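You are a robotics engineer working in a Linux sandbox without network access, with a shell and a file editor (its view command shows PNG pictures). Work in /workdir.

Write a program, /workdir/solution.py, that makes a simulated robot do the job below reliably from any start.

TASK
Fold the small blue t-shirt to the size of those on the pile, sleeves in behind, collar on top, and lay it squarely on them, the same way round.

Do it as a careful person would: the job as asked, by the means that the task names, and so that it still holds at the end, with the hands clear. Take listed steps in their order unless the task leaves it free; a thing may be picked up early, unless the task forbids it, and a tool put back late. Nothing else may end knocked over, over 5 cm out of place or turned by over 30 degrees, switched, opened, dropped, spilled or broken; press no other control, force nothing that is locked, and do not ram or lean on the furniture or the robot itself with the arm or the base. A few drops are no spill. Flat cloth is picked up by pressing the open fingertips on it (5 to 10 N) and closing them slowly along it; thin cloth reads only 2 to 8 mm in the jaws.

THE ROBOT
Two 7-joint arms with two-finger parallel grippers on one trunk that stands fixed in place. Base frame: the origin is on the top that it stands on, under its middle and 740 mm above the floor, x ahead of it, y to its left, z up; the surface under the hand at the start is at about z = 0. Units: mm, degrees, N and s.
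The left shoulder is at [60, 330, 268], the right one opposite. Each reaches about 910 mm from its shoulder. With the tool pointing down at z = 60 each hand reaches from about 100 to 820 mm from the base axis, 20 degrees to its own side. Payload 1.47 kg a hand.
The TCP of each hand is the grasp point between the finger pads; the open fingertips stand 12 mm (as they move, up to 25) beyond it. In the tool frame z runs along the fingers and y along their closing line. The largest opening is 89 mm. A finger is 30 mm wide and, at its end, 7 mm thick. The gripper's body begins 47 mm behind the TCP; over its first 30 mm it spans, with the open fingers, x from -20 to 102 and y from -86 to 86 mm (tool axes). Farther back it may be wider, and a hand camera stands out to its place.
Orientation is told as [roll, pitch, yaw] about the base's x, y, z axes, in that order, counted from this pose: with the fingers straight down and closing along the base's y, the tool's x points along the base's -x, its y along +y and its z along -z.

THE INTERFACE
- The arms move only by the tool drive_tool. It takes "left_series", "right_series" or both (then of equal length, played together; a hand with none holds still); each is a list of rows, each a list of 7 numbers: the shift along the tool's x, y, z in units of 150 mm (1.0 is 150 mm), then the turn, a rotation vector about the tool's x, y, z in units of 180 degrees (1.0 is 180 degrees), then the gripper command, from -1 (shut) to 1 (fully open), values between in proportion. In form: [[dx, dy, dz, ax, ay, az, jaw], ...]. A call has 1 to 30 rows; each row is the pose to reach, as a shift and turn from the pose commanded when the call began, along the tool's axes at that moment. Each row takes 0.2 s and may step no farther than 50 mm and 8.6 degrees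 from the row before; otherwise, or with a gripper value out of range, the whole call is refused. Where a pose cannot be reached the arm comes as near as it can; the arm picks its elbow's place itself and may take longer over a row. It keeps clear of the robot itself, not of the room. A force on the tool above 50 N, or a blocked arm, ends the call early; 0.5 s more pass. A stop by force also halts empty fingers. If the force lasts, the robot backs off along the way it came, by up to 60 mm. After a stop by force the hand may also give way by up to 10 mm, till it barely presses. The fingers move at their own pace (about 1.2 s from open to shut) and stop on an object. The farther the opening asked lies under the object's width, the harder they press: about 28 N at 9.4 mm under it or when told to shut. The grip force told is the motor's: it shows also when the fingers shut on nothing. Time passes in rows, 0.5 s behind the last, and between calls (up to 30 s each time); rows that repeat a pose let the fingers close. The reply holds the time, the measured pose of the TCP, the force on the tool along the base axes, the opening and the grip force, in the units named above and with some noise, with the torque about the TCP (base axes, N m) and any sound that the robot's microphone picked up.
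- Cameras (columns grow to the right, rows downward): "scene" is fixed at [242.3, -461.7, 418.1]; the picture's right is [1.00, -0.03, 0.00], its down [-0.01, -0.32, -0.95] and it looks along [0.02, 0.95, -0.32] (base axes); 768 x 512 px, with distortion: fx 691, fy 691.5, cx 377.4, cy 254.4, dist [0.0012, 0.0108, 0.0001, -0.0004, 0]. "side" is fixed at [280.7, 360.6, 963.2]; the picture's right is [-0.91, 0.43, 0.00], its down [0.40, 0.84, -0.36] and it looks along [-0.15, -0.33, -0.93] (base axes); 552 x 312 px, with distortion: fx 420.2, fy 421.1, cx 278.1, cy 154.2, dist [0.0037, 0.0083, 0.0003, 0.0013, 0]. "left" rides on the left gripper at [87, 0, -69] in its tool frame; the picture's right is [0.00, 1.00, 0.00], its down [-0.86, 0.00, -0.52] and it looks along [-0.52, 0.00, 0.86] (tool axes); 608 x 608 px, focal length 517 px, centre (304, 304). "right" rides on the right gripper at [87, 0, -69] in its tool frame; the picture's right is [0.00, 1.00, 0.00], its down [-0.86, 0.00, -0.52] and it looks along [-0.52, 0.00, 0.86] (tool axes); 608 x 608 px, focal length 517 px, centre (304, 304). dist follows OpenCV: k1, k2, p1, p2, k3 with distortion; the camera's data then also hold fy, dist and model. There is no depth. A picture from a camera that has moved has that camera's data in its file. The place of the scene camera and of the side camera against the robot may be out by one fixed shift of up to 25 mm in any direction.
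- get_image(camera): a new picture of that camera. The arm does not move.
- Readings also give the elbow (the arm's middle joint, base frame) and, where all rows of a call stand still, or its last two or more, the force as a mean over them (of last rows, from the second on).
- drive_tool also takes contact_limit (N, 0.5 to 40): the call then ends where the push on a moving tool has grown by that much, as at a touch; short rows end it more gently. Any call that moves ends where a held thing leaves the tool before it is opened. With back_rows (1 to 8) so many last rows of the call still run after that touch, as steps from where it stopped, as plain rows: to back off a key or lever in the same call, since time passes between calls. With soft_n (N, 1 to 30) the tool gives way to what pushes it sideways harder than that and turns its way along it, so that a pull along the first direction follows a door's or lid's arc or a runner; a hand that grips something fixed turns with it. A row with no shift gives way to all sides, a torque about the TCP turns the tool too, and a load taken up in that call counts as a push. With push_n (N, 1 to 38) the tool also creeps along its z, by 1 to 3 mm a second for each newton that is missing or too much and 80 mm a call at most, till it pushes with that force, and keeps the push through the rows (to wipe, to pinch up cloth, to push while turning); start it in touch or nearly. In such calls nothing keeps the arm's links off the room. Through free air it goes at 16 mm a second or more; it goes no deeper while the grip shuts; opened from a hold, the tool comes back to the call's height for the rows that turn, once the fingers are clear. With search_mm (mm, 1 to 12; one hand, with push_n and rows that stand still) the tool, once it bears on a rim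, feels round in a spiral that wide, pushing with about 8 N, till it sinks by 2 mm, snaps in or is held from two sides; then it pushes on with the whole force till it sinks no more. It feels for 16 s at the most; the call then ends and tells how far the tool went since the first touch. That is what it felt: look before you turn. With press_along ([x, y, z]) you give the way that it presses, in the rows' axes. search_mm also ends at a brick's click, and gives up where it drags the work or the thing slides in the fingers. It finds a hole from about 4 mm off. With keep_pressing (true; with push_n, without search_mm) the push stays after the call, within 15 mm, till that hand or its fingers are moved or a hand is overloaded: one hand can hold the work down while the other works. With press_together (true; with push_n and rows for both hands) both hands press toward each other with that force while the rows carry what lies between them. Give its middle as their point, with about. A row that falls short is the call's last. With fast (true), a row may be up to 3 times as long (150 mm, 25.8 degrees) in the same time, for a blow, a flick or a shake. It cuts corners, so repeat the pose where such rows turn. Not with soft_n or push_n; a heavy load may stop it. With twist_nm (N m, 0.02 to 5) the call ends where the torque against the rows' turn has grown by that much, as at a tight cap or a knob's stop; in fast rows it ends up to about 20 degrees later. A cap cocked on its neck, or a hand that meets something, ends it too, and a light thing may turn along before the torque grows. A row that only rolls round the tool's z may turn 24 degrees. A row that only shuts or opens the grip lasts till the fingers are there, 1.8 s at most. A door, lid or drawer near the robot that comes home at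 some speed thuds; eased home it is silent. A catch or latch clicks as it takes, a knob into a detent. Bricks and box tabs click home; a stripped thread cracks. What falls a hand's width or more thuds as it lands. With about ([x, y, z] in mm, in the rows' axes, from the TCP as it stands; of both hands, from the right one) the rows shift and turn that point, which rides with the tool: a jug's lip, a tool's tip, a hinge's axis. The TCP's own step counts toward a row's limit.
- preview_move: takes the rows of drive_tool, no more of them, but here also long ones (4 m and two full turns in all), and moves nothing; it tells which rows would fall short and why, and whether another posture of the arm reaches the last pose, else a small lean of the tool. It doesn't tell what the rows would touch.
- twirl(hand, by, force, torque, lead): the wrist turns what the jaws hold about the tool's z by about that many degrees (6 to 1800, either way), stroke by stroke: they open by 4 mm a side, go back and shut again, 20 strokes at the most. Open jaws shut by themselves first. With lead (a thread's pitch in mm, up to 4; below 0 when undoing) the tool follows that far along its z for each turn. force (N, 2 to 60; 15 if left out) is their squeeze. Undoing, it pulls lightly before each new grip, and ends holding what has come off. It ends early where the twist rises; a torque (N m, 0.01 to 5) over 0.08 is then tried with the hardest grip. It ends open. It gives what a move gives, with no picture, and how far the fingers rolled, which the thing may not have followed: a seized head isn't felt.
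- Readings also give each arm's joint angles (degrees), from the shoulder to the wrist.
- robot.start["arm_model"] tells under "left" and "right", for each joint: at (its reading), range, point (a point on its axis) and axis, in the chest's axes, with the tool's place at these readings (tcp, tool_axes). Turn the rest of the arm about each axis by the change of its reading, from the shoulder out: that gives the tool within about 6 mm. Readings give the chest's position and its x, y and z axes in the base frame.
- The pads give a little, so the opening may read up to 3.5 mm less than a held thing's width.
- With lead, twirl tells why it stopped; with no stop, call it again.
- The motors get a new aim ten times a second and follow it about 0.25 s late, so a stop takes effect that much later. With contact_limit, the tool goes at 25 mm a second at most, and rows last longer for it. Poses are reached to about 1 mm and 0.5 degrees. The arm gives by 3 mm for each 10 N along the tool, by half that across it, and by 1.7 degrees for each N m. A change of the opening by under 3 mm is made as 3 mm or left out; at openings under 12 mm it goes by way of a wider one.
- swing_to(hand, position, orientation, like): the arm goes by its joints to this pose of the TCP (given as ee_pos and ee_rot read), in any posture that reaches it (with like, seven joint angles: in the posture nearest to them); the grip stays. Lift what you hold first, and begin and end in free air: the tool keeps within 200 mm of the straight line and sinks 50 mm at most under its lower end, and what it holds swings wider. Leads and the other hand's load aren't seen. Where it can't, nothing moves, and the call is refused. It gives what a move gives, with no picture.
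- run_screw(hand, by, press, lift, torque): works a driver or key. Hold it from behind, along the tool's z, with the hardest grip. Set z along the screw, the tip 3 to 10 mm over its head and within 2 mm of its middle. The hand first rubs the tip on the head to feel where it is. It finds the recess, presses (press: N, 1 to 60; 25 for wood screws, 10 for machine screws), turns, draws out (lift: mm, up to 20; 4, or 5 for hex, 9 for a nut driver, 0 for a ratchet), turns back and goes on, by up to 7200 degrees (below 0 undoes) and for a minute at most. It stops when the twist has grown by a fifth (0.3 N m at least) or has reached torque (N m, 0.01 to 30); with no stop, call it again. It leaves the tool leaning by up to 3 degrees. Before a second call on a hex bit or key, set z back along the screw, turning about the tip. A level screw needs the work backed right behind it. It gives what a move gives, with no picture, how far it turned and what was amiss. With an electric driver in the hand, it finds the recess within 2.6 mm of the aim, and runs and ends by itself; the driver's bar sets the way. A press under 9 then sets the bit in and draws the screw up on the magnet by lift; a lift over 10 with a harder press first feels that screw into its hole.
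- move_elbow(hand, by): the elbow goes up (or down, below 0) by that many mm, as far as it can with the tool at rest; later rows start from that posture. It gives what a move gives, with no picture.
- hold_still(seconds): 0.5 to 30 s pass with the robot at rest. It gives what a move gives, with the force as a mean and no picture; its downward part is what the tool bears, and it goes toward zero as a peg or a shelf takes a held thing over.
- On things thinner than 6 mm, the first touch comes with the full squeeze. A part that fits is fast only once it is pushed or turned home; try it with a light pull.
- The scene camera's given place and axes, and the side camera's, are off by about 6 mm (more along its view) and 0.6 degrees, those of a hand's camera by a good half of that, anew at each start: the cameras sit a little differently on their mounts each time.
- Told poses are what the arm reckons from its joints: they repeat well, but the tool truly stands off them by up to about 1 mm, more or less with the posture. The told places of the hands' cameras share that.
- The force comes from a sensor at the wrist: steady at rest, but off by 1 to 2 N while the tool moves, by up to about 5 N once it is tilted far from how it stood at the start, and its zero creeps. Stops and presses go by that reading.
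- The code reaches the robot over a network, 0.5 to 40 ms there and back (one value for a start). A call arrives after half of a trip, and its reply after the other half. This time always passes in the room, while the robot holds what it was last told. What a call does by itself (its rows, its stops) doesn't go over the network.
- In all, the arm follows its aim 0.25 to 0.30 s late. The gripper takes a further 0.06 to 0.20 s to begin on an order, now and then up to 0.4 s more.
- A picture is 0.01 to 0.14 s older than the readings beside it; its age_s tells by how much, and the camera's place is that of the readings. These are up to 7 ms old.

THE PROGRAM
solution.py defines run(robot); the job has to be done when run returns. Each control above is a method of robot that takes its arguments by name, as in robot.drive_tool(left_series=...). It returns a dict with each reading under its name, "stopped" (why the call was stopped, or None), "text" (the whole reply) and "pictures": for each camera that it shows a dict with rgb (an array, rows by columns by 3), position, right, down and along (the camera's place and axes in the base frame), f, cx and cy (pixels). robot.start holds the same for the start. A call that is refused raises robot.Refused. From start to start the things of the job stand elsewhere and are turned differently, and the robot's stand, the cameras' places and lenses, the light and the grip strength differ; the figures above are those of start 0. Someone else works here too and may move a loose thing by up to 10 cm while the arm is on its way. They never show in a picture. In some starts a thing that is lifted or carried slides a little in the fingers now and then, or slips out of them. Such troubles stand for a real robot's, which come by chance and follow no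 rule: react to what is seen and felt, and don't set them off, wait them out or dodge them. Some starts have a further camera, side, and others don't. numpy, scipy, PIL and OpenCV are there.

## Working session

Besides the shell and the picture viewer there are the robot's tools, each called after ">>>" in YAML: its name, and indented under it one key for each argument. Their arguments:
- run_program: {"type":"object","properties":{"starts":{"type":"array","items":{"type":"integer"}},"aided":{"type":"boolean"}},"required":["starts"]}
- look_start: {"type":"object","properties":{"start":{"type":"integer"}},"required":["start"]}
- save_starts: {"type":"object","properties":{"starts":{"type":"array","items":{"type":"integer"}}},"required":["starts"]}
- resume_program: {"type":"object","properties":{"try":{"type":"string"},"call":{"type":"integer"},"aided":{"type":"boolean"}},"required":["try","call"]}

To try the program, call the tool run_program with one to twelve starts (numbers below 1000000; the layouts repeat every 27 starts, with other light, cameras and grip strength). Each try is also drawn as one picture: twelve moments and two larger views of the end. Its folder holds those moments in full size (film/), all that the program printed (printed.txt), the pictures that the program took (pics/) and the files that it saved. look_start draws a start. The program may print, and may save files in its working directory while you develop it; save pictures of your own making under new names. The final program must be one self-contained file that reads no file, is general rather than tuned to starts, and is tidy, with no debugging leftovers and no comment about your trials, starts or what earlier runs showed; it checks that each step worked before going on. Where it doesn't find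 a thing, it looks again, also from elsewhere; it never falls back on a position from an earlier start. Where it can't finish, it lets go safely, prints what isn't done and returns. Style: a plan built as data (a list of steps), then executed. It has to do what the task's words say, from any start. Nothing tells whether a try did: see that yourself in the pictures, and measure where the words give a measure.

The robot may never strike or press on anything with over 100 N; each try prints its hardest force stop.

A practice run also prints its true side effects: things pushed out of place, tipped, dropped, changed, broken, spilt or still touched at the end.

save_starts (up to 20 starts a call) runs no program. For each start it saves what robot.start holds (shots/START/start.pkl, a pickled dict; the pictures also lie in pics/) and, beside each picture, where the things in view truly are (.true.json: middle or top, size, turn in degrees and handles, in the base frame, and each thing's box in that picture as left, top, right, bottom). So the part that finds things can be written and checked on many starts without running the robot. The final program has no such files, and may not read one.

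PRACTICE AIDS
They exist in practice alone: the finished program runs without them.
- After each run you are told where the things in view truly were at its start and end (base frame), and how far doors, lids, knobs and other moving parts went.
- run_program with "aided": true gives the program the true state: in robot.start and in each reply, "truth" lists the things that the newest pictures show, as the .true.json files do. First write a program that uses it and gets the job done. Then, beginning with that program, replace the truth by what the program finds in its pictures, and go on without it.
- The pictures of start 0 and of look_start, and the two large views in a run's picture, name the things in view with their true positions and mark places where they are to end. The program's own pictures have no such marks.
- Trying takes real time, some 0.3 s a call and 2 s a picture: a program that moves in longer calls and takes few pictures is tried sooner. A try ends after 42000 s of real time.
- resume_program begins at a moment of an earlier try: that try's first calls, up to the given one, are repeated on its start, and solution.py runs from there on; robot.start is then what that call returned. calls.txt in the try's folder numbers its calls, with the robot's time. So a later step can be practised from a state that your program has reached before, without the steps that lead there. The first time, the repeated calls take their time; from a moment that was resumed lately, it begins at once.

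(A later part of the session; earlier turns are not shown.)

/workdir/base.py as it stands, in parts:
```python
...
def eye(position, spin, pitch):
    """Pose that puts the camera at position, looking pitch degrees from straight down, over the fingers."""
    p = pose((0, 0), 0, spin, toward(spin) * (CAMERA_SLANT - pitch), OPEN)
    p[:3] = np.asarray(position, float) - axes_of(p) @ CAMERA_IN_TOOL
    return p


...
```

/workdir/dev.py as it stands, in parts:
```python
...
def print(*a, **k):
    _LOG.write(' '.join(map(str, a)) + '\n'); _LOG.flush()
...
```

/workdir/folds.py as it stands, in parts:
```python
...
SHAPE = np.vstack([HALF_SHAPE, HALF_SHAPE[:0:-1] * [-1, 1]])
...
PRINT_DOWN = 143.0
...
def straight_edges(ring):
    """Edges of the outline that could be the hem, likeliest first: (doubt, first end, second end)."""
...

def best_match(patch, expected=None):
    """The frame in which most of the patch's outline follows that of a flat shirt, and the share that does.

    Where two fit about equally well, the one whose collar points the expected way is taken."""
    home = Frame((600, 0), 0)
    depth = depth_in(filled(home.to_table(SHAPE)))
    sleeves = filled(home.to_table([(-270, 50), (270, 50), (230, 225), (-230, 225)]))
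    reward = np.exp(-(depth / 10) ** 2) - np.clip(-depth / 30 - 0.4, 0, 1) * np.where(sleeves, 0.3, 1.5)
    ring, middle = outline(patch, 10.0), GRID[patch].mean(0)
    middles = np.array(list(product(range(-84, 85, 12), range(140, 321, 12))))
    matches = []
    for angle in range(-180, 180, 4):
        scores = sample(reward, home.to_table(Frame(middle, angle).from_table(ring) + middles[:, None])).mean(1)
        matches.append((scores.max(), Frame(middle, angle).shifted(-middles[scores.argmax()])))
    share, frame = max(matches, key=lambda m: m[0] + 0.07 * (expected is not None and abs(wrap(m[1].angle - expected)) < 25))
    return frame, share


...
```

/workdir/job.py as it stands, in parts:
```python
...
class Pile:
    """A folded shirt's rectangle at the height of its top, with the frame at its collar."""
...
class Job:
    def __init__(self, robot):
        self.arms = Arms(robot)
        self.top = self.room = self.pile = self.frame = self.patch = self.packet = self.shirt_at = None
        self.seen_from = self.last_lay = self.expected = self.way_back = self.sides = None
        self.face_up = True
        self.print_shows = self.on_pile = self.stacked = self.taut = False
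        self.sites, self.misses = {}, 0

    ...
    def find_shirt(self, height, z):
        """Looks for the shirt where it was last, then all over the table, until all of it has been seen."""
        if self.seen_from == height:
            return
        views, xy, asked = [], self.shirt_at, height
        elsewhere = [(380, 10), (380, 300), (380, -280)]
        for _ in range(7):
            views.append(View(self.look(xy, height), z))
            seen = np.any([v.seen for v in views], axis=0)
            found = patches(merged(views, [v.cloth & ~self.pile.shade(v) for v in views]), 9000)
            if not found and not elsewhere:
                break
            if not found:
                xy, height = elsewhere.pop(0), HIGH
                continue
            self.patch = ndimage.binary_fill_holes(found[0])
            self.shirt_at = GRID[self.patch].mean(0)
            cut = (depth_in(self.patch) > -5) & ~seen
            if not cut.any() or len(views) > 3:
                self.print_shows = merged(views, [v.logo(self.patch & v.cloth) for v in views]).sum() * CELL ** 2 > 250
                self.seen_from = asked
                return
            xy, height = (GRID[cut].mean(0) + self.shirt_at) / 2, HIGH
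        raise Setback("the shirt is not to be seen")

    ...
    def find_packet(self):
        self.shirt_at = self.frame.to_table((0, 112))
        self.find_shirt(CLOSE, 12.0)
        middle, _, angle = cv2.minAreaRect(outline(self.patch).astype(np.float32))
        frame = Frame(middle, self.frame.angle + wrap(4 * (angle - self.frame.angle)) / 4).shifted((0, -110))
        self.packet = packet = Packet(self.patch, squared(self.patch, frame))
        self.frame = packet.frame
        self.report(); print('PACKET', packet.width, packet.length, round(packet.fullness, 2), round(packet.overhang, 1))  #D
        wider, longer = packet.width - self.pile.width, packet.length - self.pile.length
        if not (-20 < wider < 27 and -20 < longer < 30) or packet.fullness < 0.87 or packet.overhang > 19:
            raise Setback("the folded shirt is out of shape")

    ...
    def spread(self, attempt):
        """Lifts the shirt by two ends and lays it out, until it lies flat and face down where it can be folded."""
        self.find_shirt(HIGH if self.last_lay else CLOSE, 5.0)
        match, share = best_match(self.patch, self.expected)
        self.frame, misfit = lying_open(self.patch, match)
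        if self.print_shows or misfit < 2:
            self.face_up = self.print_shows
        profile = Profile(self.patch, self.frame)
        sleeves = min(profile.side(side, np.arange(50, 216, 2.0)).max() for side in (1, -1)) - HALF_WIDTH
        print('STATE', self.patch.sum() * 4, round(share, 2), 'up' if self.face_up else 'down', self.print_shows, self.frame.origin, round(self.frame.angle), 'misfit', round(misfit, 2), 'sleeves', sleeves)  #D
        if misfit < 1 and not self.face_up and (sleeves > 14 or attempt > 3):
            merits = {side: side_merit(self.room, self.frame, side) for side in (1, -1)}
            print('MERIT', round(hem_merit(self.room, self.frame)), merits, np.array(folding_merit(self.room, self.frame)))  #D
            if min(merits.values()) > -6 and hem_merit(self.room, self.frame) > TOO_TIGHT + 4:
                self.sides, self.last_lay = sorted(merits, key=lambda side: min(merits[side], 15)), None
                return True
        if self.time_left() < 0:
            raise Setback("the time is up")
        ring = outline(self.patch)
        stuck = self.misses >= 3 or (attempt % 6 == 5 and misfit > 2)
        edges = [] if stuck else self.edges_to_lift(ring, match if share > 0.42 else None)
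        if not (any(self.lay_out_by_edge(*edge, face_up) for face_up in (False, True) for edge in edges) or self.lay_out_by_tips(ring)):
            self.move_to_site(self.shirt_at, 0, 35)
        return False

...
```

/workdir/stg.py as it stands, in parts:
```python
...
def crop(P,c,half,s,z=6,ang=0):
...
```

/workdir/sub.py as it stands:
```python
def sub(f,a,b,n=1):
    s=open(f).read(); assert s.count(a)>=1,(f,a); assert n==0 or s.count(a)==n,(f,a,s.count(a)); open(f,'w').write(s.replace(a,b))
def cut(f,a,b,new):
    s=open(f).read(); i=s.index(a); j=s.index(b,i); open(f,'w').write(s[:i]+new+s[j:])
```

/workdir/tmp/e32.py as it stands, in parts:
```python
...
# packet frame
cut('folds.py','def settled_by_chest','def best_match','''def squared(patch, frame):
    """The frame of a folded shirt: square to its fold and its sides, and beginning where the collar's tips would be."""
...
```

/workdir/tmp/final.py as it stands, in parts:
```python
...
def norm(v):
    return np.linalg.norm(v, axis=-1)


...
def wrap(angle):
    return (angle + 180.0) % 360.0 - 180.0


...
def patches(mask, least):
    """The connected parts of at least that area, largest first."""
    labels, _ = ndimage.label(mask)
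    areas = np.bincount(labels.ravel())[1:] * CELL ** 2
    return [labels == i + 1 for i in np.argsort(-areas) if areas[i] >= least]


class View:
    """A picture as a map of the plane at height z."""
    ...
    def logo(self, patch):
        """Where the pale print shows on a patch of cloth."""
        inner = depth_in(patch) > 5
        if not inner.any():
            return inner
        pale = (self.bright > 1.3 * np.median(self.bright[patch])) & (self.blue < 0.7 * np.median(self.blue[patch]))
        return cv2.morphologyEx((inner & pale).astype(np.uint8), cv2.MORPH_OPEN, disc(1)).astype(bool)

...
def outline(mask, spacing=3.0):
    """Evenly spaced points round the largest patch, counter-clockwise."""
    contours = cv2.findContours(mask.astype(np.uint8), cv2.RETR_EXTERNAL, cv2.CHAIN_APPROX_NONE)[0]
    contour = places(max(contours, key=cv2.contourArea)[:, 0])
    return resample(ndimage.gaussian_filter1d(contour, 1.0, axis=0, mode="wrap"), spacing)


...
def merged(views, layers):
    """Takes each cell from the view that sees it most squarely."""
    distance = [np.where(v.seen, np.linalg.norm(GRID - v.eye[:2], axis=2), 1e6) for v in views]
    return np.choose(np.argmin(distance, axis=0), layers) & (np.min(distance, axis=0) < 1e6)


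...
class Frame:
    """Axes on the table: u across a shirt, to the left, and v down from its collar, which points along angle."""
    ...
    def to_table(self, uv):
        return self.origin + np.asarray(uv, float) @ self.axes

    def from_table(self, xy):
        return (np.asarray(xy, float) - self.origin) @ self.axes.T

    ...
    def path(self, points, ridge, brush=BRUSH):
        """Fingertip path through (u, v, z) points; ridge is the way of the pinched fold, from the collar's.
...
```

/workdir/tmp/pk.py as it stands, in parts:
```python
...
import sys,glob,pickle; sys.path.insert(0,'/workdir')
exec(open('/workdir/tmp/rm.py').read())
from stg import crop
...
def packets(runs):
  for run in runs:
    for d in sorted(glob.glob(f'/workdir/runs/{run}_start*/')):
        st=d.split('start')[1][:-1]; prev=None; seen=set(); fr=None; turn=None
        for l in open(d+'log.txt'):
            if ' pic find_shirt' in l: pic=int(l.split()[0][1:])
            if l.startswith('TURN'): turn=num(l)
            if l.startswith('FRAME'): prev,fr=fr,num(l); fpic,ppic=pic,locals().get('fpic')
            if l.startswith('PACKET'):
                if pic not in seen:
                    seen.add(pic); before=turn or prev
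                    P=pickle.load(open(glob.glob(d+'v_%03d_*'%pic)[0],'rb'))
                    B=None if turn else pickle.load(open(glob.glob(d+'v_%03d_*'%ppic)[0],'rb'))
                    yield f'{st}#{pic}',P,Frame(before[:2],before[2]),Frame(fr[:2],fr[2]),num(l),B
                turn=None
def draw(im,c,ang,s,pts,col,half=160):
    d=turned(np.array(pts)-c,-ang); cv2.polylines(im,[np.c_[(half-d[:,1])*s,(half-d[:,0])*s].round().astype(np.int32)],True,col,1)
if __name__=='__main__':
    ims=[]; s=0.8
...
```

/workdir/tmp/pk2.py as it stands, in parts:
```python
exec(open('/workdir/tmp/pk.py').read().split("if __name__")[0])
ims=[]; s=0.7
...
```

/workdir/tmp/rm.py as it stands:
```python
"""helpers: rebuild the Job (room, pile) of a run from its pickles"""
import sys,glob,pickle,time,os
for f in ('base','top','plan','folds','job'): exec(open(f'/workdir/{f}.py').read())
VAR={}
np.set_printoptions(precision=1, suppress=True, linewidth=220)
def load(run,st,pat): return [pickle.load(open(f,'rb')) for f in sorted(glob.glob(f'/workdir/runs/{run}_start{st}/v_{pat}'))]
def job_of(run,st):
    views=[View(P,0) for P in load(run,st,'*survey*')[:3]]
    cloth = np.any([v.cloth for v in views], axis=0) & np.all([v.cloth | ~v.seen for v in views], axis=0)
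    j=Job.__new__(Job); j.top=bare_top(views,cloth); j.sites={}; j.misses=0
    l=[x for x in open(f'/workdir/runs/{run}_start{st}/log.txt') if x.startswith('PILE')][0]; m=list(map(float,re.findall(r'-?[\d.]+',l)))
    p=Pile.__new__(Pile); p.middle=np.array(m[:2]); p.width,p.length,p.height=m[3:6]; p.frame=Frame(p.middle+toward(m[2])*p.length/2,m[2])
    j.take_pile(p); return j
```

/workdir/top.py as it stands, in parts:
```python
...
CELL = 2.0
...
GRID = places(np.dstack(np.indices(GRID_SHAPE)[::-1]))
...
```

View /workdir/tmp/s.png

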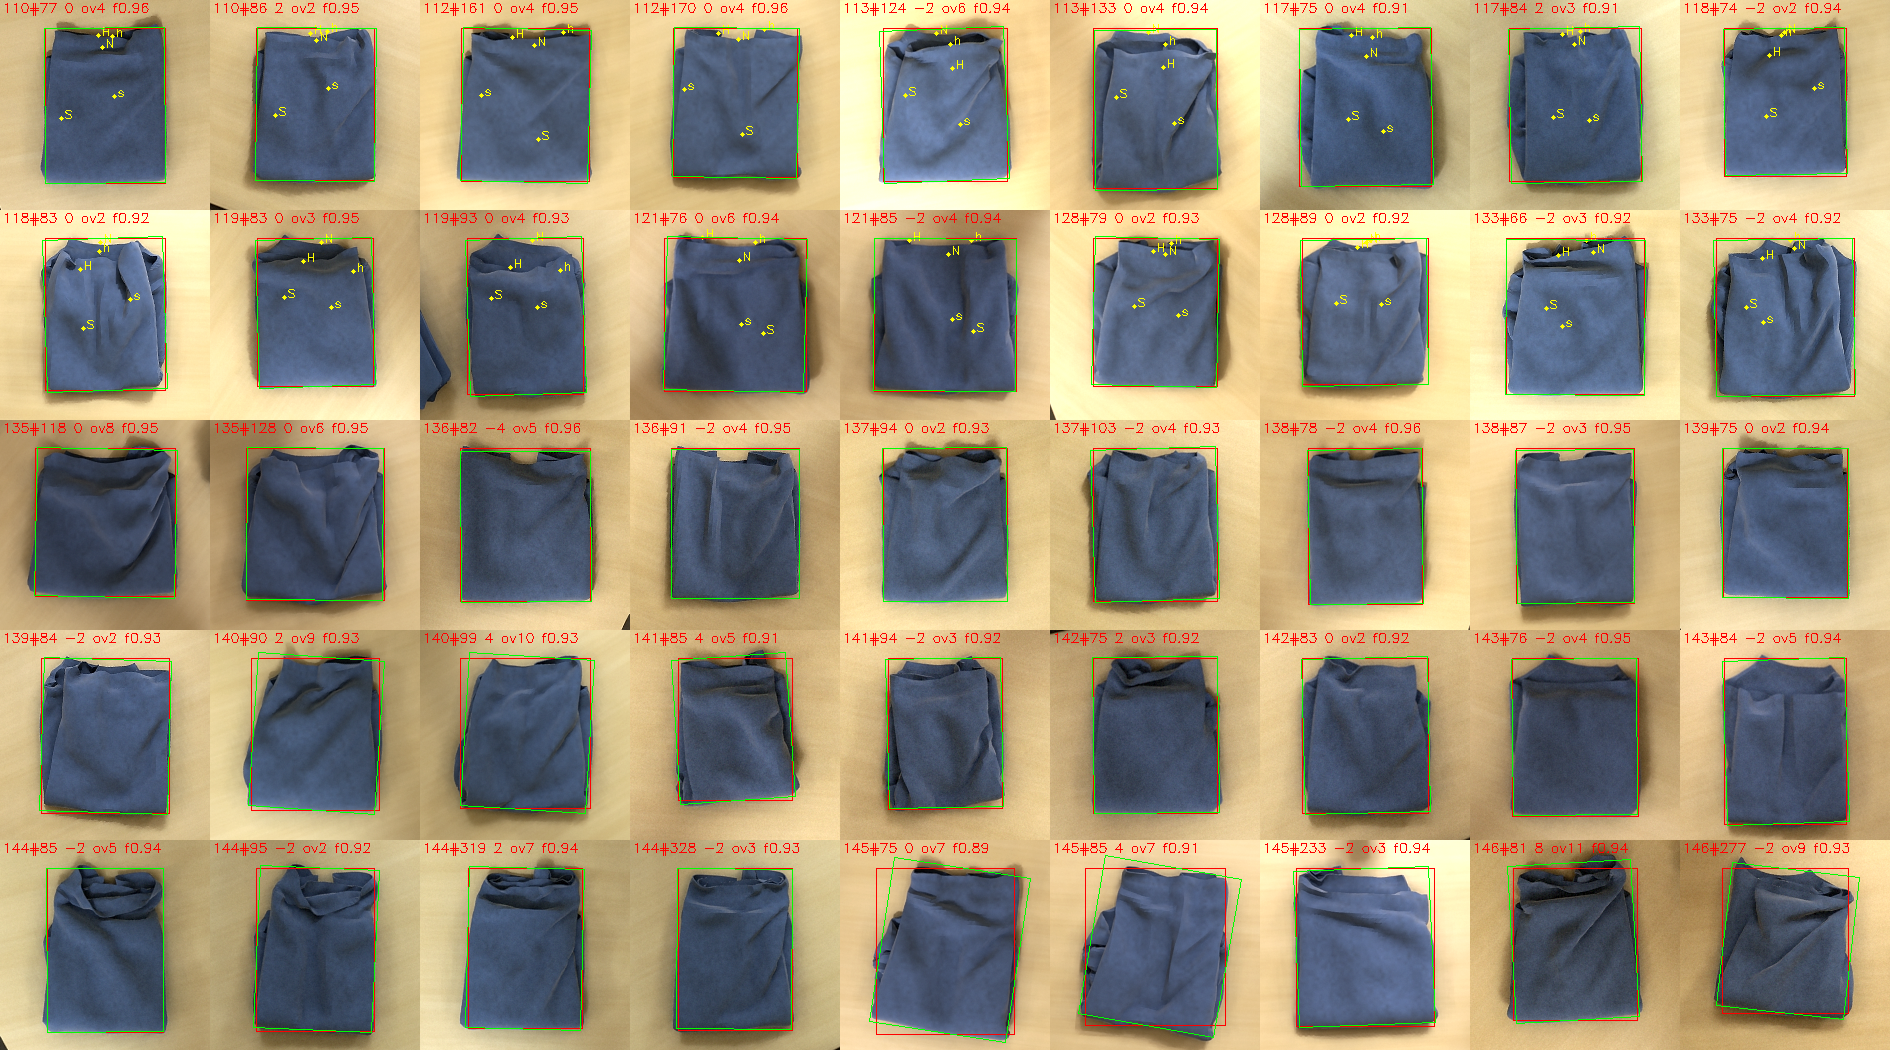

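```bash
cd /workdir && cat > tmp/e33.py <<'EOF'
import sys; sys.path.insert(0,'/workdir')
from sub import *
sub('job.py','packet.overhang > 19','packet.overhang > 16')
sub('folds.py','def best_match(patch, expected=None):','def best_match(patch, expected, print_at):')
sub('folds.py','''    Where two fit about equally well, the one whose collar points the expected way is taken."""''','''    A print in its place counts too. Where two fit about equally well, the one whose collar points the expected way is taken."""''')
sub('folds.py','''        matches.append((scores.max()''','''        if print_at is not None:
            scores += 0.09 * np.exp(-(norm(Frame(middle, angle).from_table(print_at) + middles - (0, PRINT_DOWN)) / 45) ** 2)
        matches.append((scores.max()''')
sub('job.py','''                self.print_shows = merged(views, [v.logo(self.patch & v.cloth) for v in views]).sum() * CELL ** 2 > 250
''','''                pale = merged(views, [v.logo(self.patch & v.cloth) for v in views])
                self.print_at = GRID[pale].mean(0) if pale.sum() * CELL ** 2 > 250 else None
''')
sub('job.py','self.print_shows = self.on_pile','self.on_pile')
sub('job.py','self.packet = self.shirt_at = None','self.packet = self.shirt_at = self.print_at = None')
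sub('job.py','best_match(self.patch, self.expected)','best_match(self.patch, self.expected, self.print_at)')
sub('job.py','''        if self.print_shows or misfit < 2:
            self.face_up = self.print_shows
''','''        if self.print_at is not None or misfit < 2:
            self.face_up = self.print_at is not None
''')
sub('job.py',"self.print_shows, self.frame.origin","self.print_at is not None, self.frame.origin")
sub('job.py','(attempt % 6 == 5 and misfit > 2)','(attempt % 6 == 5 and misfit > 2 and share < 0.45 + 0.02 * attempt)')
EOF
python3 tmp/e33.py; cat > tmp/bm.py <<'EOF'
exec(open('/workdir/tmp/pk.py').read().split("if __name__")[0])
from stg import centre
ims=[]; s=0.42; n=0
for run in sys.argv[1:]:
  for d in sorted(glob.glob(f'/workdir/runs/{run}_start*/')):
    st=d.split('start')[1][:-1]
    for l in open(d+'log.txt'):
        if ' pic find_shirt' in l: pic=int(l.split()[0][1:])
        if l.startswith('STATE') and 'True' in l:
            f=glob.glob(d+'v_%03d_*'%pic)
            if not f: continue
            P=pickle.load(open(f[0],'rb')); v=View(P,5); area=int(l.split()[1])
            patch=ndimage.binary_fill_holes(min(patches(v.cloth,9000),key=lambda q:abs(q.sum()*4-area)))
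            if abs(patch.sum()*4-area)>3000: continue
            pale=v.logo(patch)
            if pale.sum()*4<250: continue
            n+=1; a,sa=best_match(patch,None,None); b,sb=best_match(patch,None,GRID[pale].mean(0))
            if (sa>0.42)==(sb>0.42) and (sb<0.42 or abs(wrap(a.angle-b.angle))<15): continue
            c=GRID[patch].mean(0); P['truth']=None; im=crop(P,c,(300,300),s)
            if sa>0.42: draw(im,c,0,s,a.to_table(SHAPE),(255,0,0),300)
            draw(im,c,0,s,b.to_table(SHAPE),(0,255,0),300)
            for e in straight_edges(outline(patch))[:1]: draw(im,c,0,s,e[1:],(255,255,0),300)
            cv2.putText(im,f'{run}/{st}#{pic} {sa:.2f} {sb:.2f}',(2,12),0,0.45,(255,0,0),1); ims.append(im)
print(n,len(ims))
while len(ims)%7: ims.append(ims[0]*0)
cv2.imwrite('/workdir/tmp/s.png',np.vstack([np.hstack(ims[i:i+7]) for i in range(0,len(ims),7)])[...,::-1])
EOF
rm -f tmp/s.png; time python3 tmp/bm.py 017 018 019 020 021
```

```text
56 9
real	0m15.698s
user	0m15.292s
sys	0m0.316s
```

View /workdir/tmp/s.png

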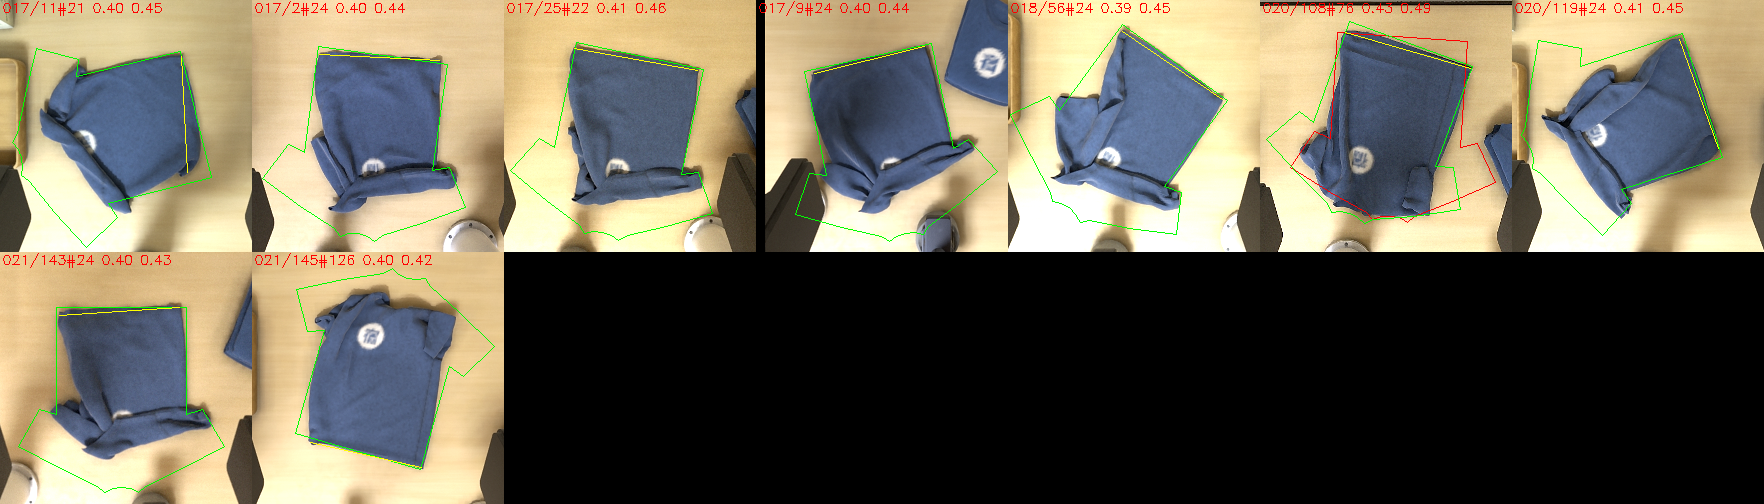

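```bash
cd /workdir && grep -h ^PILE runs/02[01]_start*/log.txt | awk '{print $(NF-5),$(NF-4),$(NF-3),$(NF-2)}' | xargs printf '%.0f %.0f %.2f %.2f; '; echo; cat > tmp/ph.py <<'EOF'
exec(open('/workdir/tmp/rm.py').read())
for run,st in [('021',s) for s in range(135,147)]:
    Ps=load(run,st,'0[01]*find_pile*'); out=[]
    for P in Ps:
        v=View(P,60); out.append((v.eye.round().tolist(),[None if (q:=Pile(v,p,60)).logo is None else q.logo.round(1).tolist() for p in patches(v.cloth,6000)]))
    print(st,out)
cv2.imwrite('/workdir/tmp/s.png',np.hstack([P['rgb'] for P in Ps])[...,::-1])
EOF
rm -f tmp/s.png; python3 tmp/ph.py
```

```text
181 217 50.07 0.93; 177 213 60.00 0.94; 178 213 60.00 0.93; 181 217 53.07 0.93; 177 212 60.00 0.93; 175 210 60.00 0.92; 176 214 60.00 0.93; 177 212 60.00 0.93; 179 216 60.72 0.93; 180 218 48.28 0.93; 176 209 60.00 0.93; 180 216 60.00 0.93; 181 217 54.52 0.93; 180 216 60.00 0.93; 178 214 60.00 0.93; 182 217 60.00 0.93; 178 215 60.00 0.92; 179 215 59.62 0.93; 177 213 60.00 0.93; 179 215 60.00 0.93; 179 216 56.01 0.93; 173 209 60.00 0.93; 180 215 60.00 0.92; 178 214 60.00 0.93; 
135 [([308.0, -114.0, 478.0], [[280.6, -118.4], None]), ([307.0, -275.0, 479.0], [[281.5, -120.5]])]
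136 [([363.0, -299.0, 478.0], [[332.9, -302.3], None]), ([363.0, -138.0, 479.0], [None, None])]
137 [([270.0, -528.0, 479.0], [[185.8, -557.3]]), ([219.0, -546.0, 478.0], [[185.8, -556.8]]), ([218.0, -386.0, 480.0], [None, None])]
138 [([378.0, -314.0, 478.0], [[345.5, -295.8]]), ([377.0, -152.0, 478.0], [None, None])]
139 [([295.0, -519.0, 478.0], [[238.4, -509.5]]), ([294.0, -360.0, 478.0], [None, None])]
140 [([212.0, 12.0, 479.0], [[201.1, 28.9], None]), ([211.0, -148.0, 479.0], [[200.7, 28.8]])]
141 [([330.0, -259.0, 478.0], [[300.0, -259.4]]), ([330.0, -99.0, 479.0], [None, None])]
142 [([331.0, -213.0, 479.0], [[298.5, -196.7]]), ([330.0, -53.0, 479.0], [None, None])]
143 [([444.0, -293.0, 478.0], [[413.8, -270.0]]), ([444.0, -134.0, 479.0], [[412.6, -268.5], None])]
144 [([436.0, -129.0, 478.0], [[406.5, -113.4], None]), ([436.0, -287.0, 478.0], [None])]
145 [([260.0, -466.0, 478.0], [[206.3, -477.3]]), ([262.0, -307.0, 478.0], [None, None])]
146 [([419.0, -42.0, 478.0], [[373.3, -39.9], None]), ([419.0, -202.0, 478.0], [None])]
```

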